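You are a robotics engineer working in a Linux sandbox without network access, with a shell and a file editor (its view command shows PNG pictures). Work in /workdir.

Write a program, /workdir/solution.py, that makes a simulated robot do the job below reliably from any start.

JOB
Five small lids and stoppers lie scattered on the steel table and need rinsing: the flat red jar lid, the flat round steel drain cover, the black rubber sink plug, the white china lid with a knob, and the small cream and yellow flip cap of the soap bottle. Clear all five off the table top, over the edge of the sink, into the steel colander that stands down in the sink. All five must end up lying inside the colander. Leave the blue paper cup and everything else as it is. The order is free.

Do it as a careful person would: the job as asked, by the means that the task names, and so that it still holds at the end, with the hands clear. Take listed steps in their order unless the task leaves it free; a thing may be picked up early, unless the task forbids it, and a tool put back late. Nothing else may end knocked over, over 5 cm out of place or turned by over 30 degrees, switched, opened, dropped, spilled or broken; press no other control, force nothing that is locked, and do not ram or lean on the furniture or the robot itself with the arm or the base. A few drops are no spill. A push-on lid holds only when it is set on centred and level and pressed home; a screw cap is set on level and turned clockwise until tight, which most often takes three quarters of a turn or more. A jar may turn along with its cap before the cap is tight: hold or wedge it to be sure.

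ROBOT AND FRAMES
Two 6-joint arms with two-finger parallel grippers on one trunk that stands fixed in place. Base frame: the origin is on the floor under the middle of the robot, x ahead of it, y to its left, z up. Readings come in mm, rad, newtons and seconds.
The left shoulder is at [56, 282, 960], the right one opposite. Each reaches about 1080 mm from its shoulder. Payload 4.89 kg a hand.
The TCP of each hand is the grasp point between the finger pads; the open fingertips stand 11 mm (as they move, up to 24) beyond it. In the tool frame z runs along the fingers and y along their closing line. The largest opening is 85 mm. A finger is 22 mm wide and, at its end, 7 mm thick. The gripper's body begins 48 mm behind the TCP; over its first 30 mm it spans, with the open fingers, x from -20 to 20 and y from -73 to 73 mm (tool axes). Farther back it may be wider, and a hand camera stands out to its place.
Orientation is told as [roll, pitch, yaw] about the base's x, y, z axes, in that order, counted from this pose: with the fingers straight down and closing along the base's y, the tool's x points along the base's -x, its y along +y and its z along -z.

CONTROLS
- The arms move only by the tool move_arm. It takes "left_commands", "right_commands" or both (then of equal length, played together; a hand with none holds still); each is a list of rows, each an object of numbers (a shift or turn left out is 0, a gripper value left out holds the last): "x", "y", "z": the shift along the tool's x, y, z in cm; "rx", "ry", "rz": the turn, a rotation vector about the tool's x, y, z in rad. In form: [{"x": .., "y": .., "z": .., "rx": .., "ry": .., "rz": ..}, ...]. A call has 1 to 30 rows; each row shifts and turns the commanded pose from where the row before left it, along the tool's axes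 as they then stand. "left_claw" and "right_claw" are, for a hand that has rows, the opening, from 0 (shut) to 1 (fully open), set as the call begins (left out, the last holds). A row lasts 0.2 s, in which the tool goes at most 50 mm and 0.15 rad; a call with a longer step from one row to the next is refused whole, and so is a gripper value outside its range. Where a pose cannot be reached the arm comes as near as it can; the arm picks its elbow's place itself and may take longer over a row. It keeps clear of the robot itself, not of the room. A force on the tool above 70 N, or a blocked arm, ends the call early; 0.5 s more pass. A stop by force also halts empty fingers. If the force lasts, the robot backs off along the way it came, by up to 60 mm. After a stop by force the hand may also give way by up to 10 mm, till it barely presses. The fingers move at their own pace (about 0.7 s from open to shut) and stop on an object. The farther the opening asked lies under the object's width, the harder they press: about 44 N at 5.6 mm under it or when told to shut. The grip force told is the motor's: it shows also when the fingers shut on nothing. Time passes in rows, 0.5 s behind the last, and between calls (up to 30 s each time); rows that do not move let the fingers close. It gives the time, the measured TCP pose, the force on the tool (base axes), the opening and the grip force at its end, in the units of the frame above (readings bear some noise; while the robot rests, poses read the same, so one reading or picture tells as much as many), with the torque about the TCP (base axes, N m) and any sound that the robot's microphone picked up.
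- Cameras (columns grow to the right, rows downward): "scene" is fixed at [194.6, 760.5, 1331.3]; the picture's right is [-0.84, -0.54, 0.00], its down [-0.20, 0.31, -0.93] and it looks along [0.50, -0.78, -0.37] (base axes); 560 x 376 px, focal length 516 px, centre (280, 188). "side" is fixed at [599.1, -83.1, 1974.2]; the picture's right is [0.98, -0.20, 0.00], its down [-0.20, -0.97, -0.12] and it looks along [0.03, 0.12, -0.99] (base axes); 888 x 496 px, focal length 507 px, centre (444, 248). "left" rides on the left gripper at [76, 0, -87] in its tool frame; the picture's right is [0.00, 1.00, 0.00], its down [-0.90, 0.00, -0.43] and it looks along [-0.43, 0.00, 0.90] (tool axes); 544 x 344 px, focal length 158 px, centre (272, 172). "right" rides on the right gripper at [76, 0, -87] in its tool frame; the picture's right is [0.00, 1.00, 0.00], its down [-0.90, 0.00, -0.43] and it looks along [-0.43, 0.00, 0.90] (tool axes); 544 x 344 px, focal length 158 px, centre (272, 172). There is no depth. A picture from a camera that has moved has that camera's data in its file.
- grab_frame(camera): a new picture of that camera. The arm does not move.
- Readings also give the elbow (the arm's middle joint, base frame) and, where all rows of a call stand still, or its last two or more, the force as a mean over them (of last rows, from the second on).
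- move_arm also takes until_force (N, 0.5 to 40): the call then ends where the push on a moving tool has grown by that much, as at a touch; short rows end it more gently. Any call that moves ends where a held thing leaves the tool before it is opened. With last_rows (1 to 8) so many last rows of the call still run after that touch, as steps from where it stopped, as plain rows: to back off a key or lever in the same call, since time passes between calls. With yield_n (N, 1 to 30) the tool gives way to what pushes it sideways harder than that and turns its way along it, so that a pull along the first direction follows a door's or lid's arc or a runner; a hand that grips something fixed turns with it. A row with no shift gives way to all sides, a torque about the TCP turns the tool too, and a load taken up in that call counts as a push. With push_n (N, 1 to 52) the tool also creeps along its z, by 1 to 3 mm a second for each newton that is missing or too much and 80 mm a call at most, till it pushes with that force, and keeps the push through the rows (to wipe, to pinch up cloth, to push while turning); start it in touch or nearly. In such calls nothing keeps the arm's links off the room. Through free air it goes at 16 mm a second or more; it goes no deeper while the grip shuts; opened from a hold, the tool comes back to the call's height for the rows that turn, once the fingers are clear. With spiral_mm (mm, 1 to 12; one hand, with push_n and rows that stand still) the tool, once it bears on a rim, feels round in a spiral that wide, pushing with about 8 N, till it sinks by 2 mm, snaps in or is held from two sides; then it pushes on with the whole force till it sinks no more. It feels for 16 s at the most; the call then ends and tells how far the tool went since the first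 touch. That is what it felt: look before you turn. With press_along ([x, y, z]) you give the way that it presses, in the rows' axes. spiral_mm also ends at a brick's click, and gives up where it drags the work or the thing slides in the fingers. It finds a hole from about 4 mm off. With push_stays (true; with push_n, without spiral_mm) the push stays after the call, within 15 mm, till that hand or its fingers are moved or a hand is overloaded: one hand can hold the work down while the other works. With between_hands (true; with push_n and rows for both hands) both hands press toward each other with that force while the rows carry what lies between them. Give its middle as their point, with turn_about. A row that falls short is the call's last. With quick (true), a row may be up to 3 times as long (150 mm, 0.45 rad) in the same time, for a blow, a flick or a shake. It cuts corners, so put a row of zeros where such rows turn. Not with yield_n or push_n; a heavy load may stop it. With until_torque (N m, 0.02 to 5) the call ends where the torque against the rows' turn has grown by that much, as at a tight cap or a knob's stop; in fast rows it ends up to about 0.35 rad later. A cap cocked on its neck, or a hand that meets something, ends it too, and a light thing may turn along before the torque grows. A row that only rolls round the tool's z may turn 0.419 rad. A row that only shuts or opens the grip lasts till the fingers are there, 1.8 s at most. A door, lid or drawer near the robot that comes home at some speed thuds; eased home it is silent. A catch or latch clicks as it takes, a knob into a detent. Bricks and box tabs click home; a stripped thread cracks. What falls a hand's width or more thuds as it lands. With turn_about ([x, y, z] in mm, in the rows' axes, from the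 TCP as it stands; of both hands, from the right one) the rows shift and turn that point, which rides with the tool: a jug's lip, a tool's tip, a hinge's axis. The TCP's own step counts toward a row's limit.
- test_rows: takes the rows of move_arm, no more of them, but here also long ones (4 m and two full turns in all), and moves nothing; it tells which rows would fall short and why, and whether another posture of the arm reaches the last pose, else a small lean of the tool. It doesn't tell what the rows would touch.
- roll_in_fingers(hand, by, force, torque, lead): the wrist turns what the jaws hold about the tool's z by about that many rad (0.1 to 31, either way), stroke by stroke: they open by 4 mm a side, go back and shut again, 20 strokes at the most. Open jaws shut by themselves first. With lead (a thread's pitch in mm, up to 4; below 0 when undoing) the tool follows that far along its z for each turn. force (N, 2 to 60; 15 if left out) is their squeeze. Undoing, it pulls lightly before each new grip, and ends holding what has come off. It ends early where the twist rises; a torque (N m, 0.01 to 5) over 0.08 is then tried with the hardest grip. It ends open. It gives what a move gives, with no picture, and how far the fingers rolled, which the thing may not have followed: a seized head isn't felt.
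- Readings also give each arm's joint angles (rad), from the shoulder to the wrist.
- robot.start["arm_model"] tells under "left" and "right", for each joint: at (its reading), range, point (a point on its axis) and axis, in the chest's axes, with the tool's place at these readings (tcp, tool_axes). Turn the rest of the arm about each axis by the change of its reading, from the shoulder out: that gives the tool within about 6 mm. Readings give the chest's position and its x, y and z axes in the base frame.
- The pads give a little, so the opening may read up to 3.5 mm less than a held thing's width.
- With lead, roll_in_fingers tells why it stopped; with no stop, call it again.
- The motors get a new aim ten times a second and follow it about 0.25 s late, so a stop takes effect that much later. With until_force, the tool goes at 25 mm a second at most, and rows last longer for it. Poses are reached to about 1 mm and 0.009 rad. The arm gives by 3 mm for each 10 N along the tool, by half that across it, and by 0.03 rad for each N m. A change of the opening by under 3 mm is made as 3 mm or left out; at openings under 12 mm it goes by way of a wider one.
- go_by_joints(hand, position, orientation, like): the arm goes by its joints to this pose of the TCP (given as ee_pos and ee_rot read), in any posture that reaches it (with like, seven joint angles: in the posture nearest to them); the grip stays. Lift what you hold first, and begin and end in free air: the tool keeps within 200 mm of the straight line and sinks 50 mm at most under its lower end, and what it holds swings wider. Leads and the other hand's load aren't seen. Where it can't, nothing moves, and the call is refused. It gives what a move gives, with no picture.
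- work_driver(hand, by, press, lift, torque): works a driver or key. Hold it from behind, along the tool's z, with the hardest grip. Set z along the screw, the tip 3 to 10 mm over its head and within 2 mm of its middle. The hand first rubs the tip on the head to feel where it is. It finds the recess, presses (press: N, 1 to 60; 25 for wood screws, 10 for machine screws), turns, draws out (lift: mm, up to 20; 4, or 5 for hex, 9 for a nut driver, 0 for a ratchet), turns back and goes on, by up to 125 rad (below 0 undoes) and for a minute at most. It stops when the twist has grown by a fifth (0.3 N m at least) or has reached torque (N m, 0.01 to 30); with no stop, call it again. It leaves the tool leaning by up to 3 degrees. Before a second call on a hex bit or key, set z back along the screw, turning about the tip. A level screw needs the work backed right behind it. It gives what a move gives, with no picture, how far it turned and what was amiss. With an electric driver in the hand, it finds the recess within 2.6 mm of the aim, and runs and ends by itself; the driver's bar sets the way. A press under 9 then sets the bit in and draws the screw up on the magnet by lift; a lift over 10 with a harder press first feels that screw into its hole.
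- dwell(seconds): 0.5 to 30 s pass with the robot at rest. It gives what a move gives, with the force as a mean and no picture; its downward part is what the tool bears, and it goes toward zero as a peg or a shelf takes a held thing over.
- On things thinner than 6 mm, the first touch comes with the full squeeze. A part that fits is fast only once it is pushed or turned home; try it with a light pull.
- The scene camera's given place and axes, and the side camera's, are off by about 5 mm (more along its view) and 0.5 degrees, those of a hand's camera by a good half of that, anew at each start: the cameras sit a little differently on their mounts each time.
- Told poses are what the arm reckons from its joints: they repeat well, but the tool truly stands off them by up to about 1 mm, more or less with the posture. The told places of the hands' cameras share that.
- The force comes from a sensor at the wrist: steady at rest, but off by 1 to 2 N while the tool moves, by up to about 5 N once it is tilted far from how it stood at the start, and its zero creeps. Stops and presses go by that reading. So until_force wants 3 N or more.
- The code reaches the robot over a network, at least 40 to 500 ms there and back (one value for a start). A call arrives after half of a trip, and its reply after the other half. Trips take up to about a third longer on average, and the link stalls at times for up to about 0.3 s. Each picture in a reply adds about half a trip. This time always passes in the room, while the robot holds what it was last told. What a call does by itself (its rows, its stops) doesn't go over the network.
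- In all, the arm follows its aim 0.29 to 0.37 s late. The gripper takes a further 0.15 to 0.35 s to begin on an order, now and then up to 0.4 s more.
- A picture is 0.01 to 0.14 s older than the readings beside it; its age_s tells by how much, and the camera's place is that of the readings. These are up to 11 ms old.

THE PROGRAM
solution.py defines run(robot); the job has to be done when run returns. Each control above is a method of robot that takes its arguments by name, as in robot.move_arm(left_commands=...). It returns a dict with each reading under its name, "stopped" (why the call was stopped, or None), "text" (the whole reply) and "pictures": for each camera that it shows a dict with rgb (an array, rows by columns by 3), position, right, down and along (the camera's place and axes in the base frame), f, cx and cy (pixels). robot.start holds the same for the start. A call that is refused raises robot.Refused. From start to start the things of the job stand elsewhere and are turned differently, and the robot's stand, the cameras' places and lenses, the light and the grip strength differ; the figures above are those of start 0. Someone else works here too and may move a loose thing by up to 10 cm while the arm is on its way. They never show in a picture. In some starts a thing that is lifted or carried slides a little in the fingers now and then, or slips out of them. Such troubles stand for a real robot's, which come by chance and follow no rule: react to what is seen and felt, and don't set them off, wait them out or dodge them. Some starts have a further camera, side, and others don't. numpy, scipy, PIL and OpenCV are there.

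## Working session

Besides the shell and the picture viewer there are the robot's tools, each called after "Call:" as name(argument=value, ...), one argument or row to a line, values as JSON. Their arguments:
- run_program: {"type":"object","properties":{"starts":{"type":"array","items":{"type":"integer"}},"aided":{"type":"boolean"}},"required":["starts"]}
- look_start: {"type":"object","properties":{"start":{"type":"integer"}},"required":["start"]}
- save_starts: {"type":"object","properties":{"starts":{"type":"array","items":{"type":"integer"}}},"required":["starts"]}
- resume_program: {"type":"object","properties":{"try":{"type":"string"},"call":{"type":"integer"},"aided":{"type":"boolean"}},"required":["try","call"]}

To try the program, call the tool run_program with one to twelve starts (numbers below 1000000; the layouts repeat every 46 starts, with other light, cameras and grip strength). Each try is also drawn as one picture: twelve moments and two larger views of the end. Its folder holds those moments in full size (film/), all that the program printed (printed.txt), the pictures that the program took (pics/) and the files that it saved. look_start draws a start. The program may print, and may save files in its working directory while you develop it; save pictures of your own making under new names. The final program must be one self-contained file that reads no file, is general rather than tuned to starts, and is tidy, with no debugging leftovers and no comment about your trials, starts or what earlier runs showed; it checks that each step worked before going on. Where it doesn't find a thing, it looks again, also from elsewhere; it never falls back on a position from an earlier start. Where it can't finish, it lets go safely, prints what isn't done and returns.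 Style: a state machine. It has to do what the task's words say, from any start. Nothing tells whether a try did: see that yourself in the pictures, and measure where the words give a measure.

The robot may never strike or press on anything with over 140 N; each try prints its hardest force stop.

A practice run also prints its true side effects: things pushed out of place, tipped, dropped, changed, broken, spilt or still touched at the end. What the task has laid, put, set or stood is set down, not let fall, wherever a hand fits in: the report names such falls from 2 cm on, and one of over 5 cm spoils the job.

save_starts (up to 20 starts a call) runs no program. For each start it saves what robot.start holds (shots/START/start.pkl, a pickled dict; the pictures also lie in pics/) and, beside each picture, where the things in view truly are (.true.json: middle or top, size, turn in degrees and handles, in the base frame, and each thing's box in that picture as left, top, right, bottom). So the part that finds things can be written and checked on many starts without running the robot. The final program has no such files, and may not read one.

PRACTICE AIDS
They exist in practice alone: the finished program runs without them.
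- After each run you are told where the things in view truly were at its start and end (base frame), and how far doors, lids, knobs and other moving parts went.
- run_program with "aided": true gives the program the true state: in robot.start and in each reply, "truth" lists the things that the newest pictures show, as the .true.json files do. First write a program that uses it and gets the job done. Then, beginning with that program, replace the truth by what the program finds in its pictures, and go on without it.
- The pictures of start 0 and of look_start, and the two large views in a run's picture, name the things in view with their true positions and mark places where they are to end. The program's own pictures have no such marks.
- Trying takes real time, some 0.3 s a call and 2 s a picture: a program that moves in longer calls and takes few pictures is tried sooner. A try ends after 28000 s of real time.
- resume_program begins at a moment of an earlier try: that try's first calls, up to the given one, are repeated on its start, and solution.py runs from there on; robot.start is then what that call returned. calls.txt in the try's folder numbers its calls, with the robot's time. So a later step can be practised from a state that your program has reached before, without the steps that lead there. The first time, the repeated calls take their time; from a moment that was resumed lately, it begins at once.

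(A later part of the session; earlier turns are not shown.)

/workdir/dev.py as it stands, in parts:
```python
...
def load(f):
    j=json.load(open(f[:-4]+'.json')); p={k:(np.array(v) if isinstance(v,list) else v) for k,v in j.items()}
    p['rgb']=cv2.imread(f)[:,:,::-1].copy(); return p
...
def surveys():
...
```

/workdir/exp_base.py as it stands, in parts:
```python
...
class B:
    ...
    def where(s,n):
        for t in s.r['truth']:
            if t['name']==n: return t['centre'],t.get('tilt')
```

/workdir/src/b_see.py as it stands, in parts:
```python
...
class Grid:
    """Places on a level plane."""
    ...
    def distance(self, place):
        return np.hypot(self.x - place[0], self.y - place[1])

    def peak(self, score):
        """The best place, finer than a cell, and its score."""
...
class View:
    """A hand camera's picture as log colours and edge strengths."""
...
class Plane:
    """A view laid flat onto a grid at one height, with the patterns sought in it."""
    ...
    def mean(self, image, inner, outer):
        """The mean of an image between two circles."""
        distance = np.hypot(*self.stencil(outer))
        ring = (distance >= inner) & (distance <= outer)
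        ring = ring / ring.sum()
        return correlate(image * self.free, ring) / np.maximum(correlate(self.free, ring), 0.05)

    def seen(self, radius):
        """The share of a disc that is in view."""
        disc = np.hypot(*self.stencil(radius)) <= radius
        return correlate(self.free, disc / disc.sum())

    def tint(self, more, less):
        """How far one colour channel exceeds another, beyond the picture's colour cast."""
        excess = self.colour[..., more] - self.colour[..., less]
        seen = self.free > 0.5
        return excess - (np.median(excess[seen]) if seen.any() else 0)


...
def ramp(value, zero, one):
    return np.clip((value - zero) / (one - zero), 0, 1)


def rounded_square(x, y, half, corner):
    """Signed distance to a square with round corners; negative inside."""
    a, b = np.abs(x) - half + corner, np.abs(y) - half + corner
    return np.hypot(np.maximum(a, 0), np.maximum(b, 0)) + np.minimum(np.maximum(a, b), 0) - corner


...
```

View /workdir/tmp/a.png

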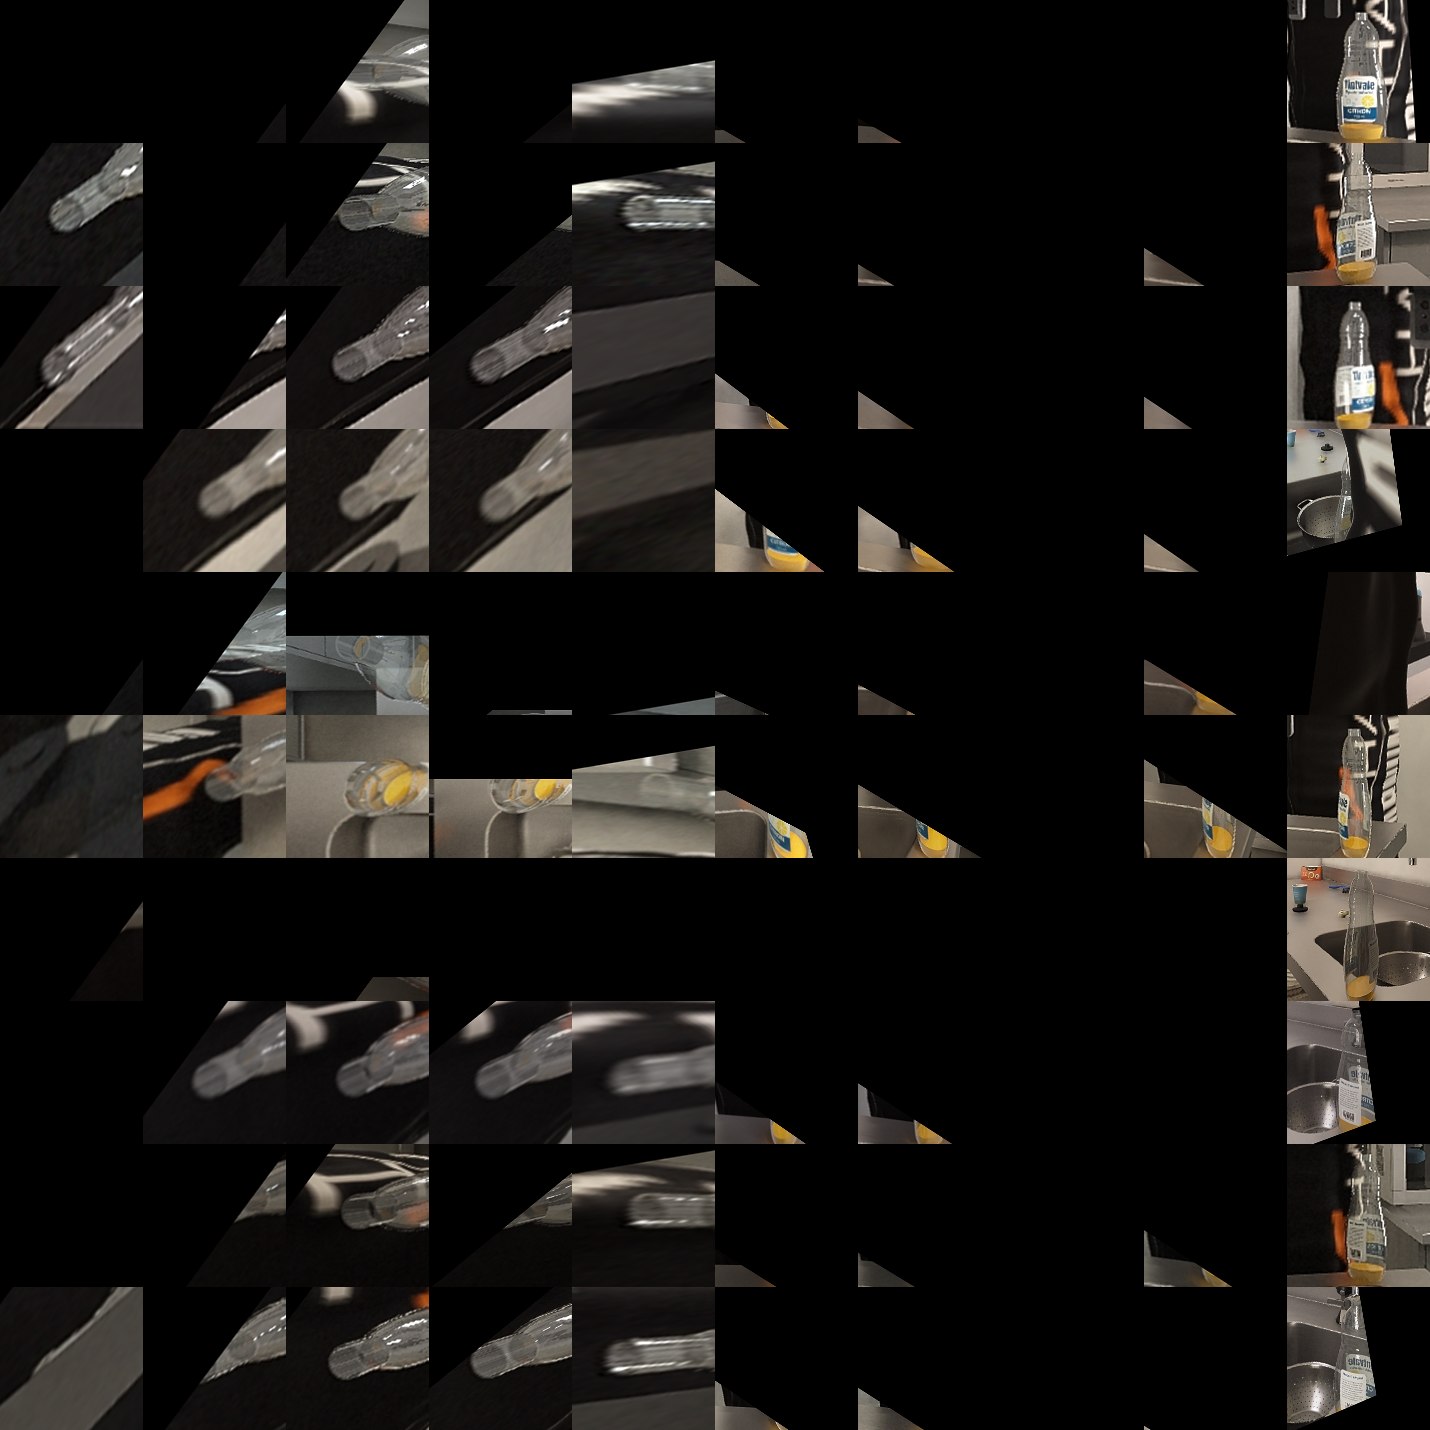

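```bash
cd /workdir && cat > t_bot.py <<'EOF'
from dev import *; from see import *
import itertools
S=surveys()
VV={i:{n:View(p) for n,p in s['pics'].items() if n in('0right','R1','R2','R3','R4','R5')} for i,s in S.items()}
def run(names,z,lo,hi,R,show=False):
  E=[];M=[]
  for i,s in S.items():
    k=s['sink']+(5,1); T=s['truth']
    b=[t for n,t in T.items() if 'bottle' in n and n.startswith('dish')]
    if not b: continue
    g=Grid(k+(-400,-400),k+(400,260),4)
    ok=(np.maximum(np.abs(g.x-k[0]-SPONGE[0])-70,np.abs(g.y-k[1]-SPONGE[1])-60)>0)&(g.y>k[1]-316)&(g.x>k[0]-305)
    tot=wt=0
    for n in names:
        p=Plane(VV[i][n],g,z)
        amber = ramp(p.tint(1, 2), lo,hi) * ramp(p.tint(0, 1), -0.1, 0.05)*ok
        m=np.sqrt(np.maximum(cv2.GaussianBlur((amber*p.free).astype('f4'),(0,0),R/4),0)); w=ramp(p.seen(40),.4,.9)
        tot=tot+m*w; wt=wt+w
    sc=tot/(wt+.5); sc[rounded_square(g.x-k[0],g.y-k[1],200,60)<20]=0; sc[~ok]=0
    p,v=g.peak(sc); p2,v2=g.peak(np.where(g.distance(p)>90,sc,-1))
    E.append(p-b[0]['centre'][:2]); M.append((v,v2))
    if show: print(i,np.round(E[-1]),'%.2f %.2f'%M[-1],np.round(p2-k))
  E=np.array(E);M=np.array(M); d=np.hypot(*E.T)
  print(names,z,lo,hi,R,'mean',E.mean(0).round(),'rms %.1f max %.0f'%(np.sqrt((d**2).mean()),d.max()),'min %.2f oth %.2f ratio %.2f'%(M[:,0].min(),M[:,1].max(),(M[:,1]/M[:,0]).max()))
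for names in (('0right','R1','R2','R3','R4'),('0right','R1','R4','R5')):
  for z in (918,905):
    for lo,hi in ((.15,.4),(.3,.55)):
      run(names,z,lo,hi,22)
EOF
python3 t_bot.py
```

```text
('0right', 'R1', 'R2', 'R3', 'R4') 918 0.15 0.4 22 mean [-0.  3.] rms 13.7 max 28 min 0.39 oth 0.35 ratio 0.48
('0right', 'R1', 'R2', 'R3', 'R4') 918 0.3 0.55 22 mean [ 2. -0.] rms 13.0 max 21 min 0.29 oth 0.29 ratio 0.43
('0right', 'R1', 'R2', 'R3', 'R4') 905 0.15 0.4 22 mean [ 3. -7.] rms 14.7 max 24 min 0.42 oth 0.24 ratio 0.32
('0right', 'R1', 'R2', 'R3', 'R4') 905 0.3 0.55 22 mean [  6. -12.] rms 18.1 max 24 min 0.31 oth 0.17 ratio 0.25
('0right', 'R1', 'R4', 'R5') 918 0.15 0.4 22 mean [-2.  6.] rms 13.7 max 29 min 0.45 oth 0.45 ratio 0.66
('0right', 'R1', 'R4', 'R5') 918 0.3 0.55 22 mean [0. 2.] rms 12.4 max 23 min 0.33 oth 0.40 ratio 0.62
('0right', 'R1', 'R4', 'R5') 905 0.15 0.4 22 mean [ 2. -6.] rms 13.0 max 25 min 0.47 oth 0.32 ratio 0.47
('0right', 'R1', 'R4', 'R5') 905 0.3 0.55 22 mean [  5. -11.] rms 17.3 max 29 min 0.34 oth 0.27 ratio 0.41
```

```bash
cd /workdir && cat runs/007_start1/printed.txt | cut -c1-170 && python3 -c "
from dev import *
log=pickle.load(open('runs/007_start1/log.pkl','rb'))
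for tag,r in log[:60]:
    if tag=='move': print(r['right_ee_pos'],r['right_ee_rot'],r['left_ee_pos'],r['left_ee_rot'])
print([r for t,r in log if t=='move'][8]['text'])
"
```

```text
('col', 0) [836.9, -193.1, 757.9] F [0.0, 0.3, 1.4] w 0.0 19.7 stopped 18.2
('col', 30) [867.1, -193.8, 757.9] F [-0.3, 0.0, 1.5] w 0.0 16.3 stopped 23.3
('col', 45) [882.3, -194.0, 757.8] F [0.1, -0.1, 1.5] w 0.0 19.2 stopped 28.5
('col', 55) [891.9, -194.1, 767.8] F [-0.9, -0.2, 1.0] w 0.0 19.8 stopped 33.0
('col', 65) [901.9, -193.9, 779.3] F [-0.3, -0.2, 1.2] w 0.0 20.1 stopped 37.1
('col', 75) [912.2, -193.8, 790.4] F [-0.6, 0.1, 0.8] w 0.0 19.7 stopped 40.5
red jar lid touch [703.1, 129.0, 921.0] F [0.3, -0.3, 2.0] w 66.4 0.3 stopped 55.0
shut [703.2, 129.1, 924.4] F [0.1, 0.0, 0.7] w 53.2 25.4  58.1
lift [702.7, 129.1, 954.1] F [0.7, 0.0, 0.5] w 53.2 25.7  59.4
([703.0, 129.0, 937.0], 0)
set [703.0, 128.9, 924.5] F [-0.4, 0.3, 1.2] w 53.2 25.7 stopped 62.8
open [703.0, 128.9, 924.5] F [-0.2, 0.1, 1.0] w 66.0 0.0  64.1
([703.0, 129.0, 907.0], 0)
sugar bowl lid touch [569.2, 246.1, 941.7] F [1.2, 0.3, 1.6] w 38.0 0.1 stopped 71.8
shut [569.2, 247.0, 946.6] F [-0.2, -0.4, 5.4] w 19.6 25.9  74.2
lift [568.8, 246.9, 974.6] F [0.0, -0.1, -0.6] w 19.6 26.0  75.6
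([569.0, 247.0, 950.0], 0)
set [569.3, 247.0, 946.6] F [0.7, 0.2, 1.2] w 19.6 25.5 stopped 78.8
open [569.3, 247.0, 946.6] F [0.7, 0.1, 0.9] w 38.4 0.0  80.1
([569.0, 247.0, 922.0], 0)
sink plug touch [804.2, 189.8, 936.1] F [0.2, 0.8, 1.2] w 46.4 0.0 stopped 88.7
shut [803.9, 189.7, 939.3] F [0.7, 0.6, 0.2] w 0.0 15.7  91.1
lift [803.5, 189.7, 969.4] F [1.0, 0.6, -0.1] w 0.0 15.8  92.5
([795.0, 131.0, 918.0], 0)
set [803.6, 189.6, 928.6] F [1.1, 0.2, 0.9] w 0.0 16.0  96.2
open [803.6, 189.6, 928.8] F [1.4, 0.4, 1.4] w 46.0 0.2  98.0
([795.0, 121.0, 918.0], 0)
soap bottle cap touch [957.3, 99.7, 932.6] F [0.8, -0.8, 1.2] w 48.0 0.1 stopped 107.8
shut [957.4, 99.7, 935.6] F [0.6, -0.8, -0.1] w 31.6 25.7  110.3
lift [957.4, 99.7, 965.3] F [0.6, -0.3, -0.4] w 31.6 25.7  111.6
([964.0, 100.0, 948.0], 0)
set [957.3, 99.8, 935.6] F [0.9, -0.4, 1.2] w 31.6 25.8 stopped 115.1
open [957.3, 99.8, 935.6] F [0.9, -0.6, 0.0] w 48.0 0.1  116.5
([964.0, 100.0, 919.0], 0)
steel drain cover touch [998.4, 184.9, 925.2] F [0.9, -0.9, 1.4] w 62.0 0.3 stopped 126.5
shut [998.5, 185.0, 928.2] F [1.4, -0.9, -0.1] w 48.0 26.1  129.5
lift [998.3, 184.9, 957.7] F [0.6, -1.5, -1.2] w 48.0 25.8  130.9
([1005.0, 185.0, 937.0], 0)
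set [998.2, 185.2, 928.1] F [0.3, -0.7, 1.0] w 48.0 25.5 stopped 134.4
open [998.2, 185.2, 928.1] F [0.0, -0.9, 0.2] w 62.0 0.0  135.7
([1005.0, 185.0, 907.0], 0)
[559.6, -199.3, 1079.6] [0.002, 0.003, 0.0] [482.1, 286.4, 1217.3] [0.0, 0.0, 0.0]
[560.0, -199.7, 1079.9] [0.004, 0.0, 1.569] [482.1, 286.4, 1217.2] [0.0, 0.0, 0.0]
[560.0, -199.7, 1079.9] [0.004, 0.0, 1.569] [482.1, 286.4, 1217.2] [0.0, 0.0, 0.0]
[559.8, -199.7, 1079.8] [0.0, 0.002, 0.0] [482.1, 286.5, 1217.2] [0.0, 0.0, 0.0]
[817.2, -193.1, 960.2] [0.0, 0.003, 0.004] [482.1, 286.6, 1217.3] [0.0, 0.0, 0.0]
[817.4, -193.1, 800.9] [0.0, 0.002, 0.002] [482.2, 286.5, 1217.2] [0.0, 0.0, 0.0]
[837.2, -193.1, 800.2] [0.0, 0.003, 0.002] [482.2, 286.5, 1217.2] [0.0, 0.0, 0.0]
[837.1, -193.0, 800.4] [0.0, 0.002, 0.002] [482.2, 286.5, 1217.2] [0.0, 0.0, 0.0]
[836.9, -193.1, 757.9] [0.0, 0.002, 0.002] [482.1, 286.5, 1217.2] [0.0, 0.0, 0.0]
[837.1, -194.4, 799.0] [0.0, 0.0, 0.002] [482.1, 286.5, 1217.2] [0.0, 0.0, 0.0]
[866.6, -193.7, 800.3] [0.0, 0.002, 0.002] [482.2, 286.5, 1217.2] [0.0, 0.0, 0.0]
[867.1, -193.8, 757.9] [0.0, 0.002, 0.002] [482.1, 286.5, 1217.3] [0.0, 0.0, 0.0]
[867.3, -194.2, 800.2] [0.0, 0.0, 0.002] [482.1, 286.5, 1217.2] [0.0, 0.0, 0.0]
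[881.8, -193.8, 800.0] [0.0, 0.002, 0.002] [482.2, 286.4, 1217.2] [0.0, 0.0, 0.0]
[882.3, -194.0, 757.8] [0.0, 0.002, 0.002] [482.1, 286.4, 1217.2] [0.0, 0.0, 0.0]
[882.0, -194.1, 800.1] [0.0, 0.0, 0.002] [482.1, 286.5, 1217.2] [0.0, 0.0, 0.0]
[891.3, -194.1, 799.8] [0.0, 0.002, 0.002] [482.2, 286.4, 1217.2] [0.0, 0.0, 0.0]
[891.9, -194.1, 767.8] [0.0, 0.002, 0.002] [482.1, 286.5, 1217.2] [0.0, 0.0, 0.0]
[891.8, -194.1, 800.0] [0.0, 0.0, 0.002] [482.1, 286.5, 1217.2] [0.0, 0.0, 0.0]
[901.6, -193.8, 800.7] [0.0, 0.002, 0.002] [482.2, 286.4, 1217.2] [0.0, 0.0, 0.0]
[901.9, -193.9, 779.3] [0.0, 0.002, 0.002] [482.1, 286.4, 1217.2] [0.0, 0.0, 0.0]
[901.7, -193.9, 799.5] [0.0, 0.0, 0.002] [482.1, 286.5, 1217.2] [0.0, 0.0, 0.0]
[912.0, -193.9, 799.8] [0.0, 0.002, 0.002] [482.1, 286.4, 1217.2] [0.0, 0.0, 0.0]
[912.2, -193.8, 790.4] [0.0, 0.002, 0.002] [482.1, 286.5, 1217.2] [0.0, 0.0, 0.0]
[912.1, -193.9, 800.1] [0.0, 0.002, 0.002] [482.1, 286.5, 1217.2] [0.0, 0.0, 0.0]
[817.1, -194.7, 800.3] [0.0, -0.002, 0.002] [482.0, 286.4, 1217.3] [0.0, 0.0, 0.0]
[816.6, -194.7, 980.2] [0.003, 0.002, 0.002] [482.2, 286.4, 1217.2] [0.0, 0.0, 0.0]
[559.2, -201.2, 1180.2] [0.003, 0.0, 0.002] [482.2, 286.4, 1217.2] [0.0, 0.0, 0.0]
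[559.6, -201.2, 1180.2] [0.003, 0.002, 0.002] [702.0, 129.5, 999.4] [0.002, 0.003, 0.0]
[559.7, -201.0, 1180.2] [0.003, 0.002, 0.002] [703.2, 129.0, 964.7] [0.0, 0.0, 0.001]
[559.7, -201.0, 1180.2] [0.003, 0.002, 0.002] [703.0, 129.0, 964.7] [0.0, 0.0, 0.001]
[559.7, -201.1, 1180.2] [0.003, 0.002, 0.002] [703.1, 129.0, 921.0] [0.0, 0.0, 0.001]
[559.7, -201.1, 1180.2] [0.003, 0.002, 0.002] [703.1, 129.1, 924.1] [0.0, 0.0, 0.001]
[559.7, -201.1, 1180.2] [0.003, 0.002, 0.002] [703.2, 129.1, 924.4] [0.0, 0.0, 0.001]
[559.6, -201.0, 1180.2] [0.003, 0.002, 0.002] [702.7, 129.1, 954.1] [0.0, 0.0, 0.001]
[559.7, -201.1, 1180.2] [0.003, 0.002, 0.002] [703.0, 128.9, 924.5] [0.0, 0.0, 0.001]
[559.7, -201.1, 1180.2] [0.003, 0.002, 0.002] [703.0, 128.9, 924.5] [0.0, 0.0, 0.001]
[559.7, -201.0, 1180.2] [0.003, 0.002, 0.002] [703.0, 129.4, 994.2] [0.0, -0.002, 0.001]
[559.7, -200.8, 1180.2] [0.003, 0.003, 0.004] [568.7, 246.8, 999.5] [-0.003, -0.004, 0.0]
[559.7, -201.0, 1180.2] [0.003, 0.002, 0.002] [568.9, 246.3, 965.0] [0.0, 0.0, 0.0]
[559.7, -201.1, 1180.2] [0.003, 0.002, 0.002] [568.8, 246.2, 965.0] [0.0, -0.001, 0.0]
[559.7, -201.1, 1180.2] [0.003, 0.002, 0.002] [569.2, 246.1, 941.7] [0.0, -0.001, 0.0]
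[559.7, -201.0, 1180.2] [0.003, 0.002, 0.002] [569.5, 247.1, 945.0] [0.0, -0.001, 0.0]
[559.6, -201.1, 1180.3] [0.003, 0.002, 0.002] [569.2, 247.0, 946.6] [0.0, -0.001, 0.0]
[559.7, -201.1, 1180.2] [0.003, 0.002, 0.002] [568.8, 246.9, 974.6] [0.0, -0.001, 0.0]
[559.7, -201.1, 1180.2] [0.003, 0.002, 0.002] [569.3, 247.0, 946.6] [0.0, -0.001, 0.0]
[559.7, -201.1, 1180.2] [0.003, 0.002, 0.002] [569.3, 247.0, 946.6] [0.0, -0.001, 0.0]
clock: 18.2
left_ee_pos: [482.1, 286.5, 1217.2]
left_ee_rot: [0.0, 0.0, 0.0]
left_ft_force: [0.4, 0.4, 0.7]
left_wrist_torque: [-0.05, 0.05, -0.01]
left_width: 85.2
left_gripper_force: 0.0
left_joint angles: [0.0, -0.147, 0.0, 1.515, 1.368, 1.571, 0.0]
left_elbow: [-1.9, 412.9, 1380.1]
right_ee_pos: [836.9, -193.1, 757.9]
right_ee_rot: [0.0, 0.002, 0.002]
right_ft_force: [0.0, 0.3, 1.4]
right_wrist_torque: [-0.03, 0.0, 0.02]
right_width: 0.0
right_gripper_force: 19.7
right_joint angles: [0.119, 0.995, 0.0, 1.086, 2.08, 1.571, 0.115]
right_elbow: [413.1, -371.0, 1191.1]
right joints allow a turn about the tool's z of: [2.793, -3.142]
chest position: [-0.1, -0.1, 960.2]
chest axes: [[1.0, 0.0, 0.0], [0.0, 1.0, 0.0], [0.0, 0.0, 1.0]]
stopped in row 13 (right hand): the force on the tool changed by as much as was asked; the commanded pose now lies on the row's line, as far along as the tool got
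```

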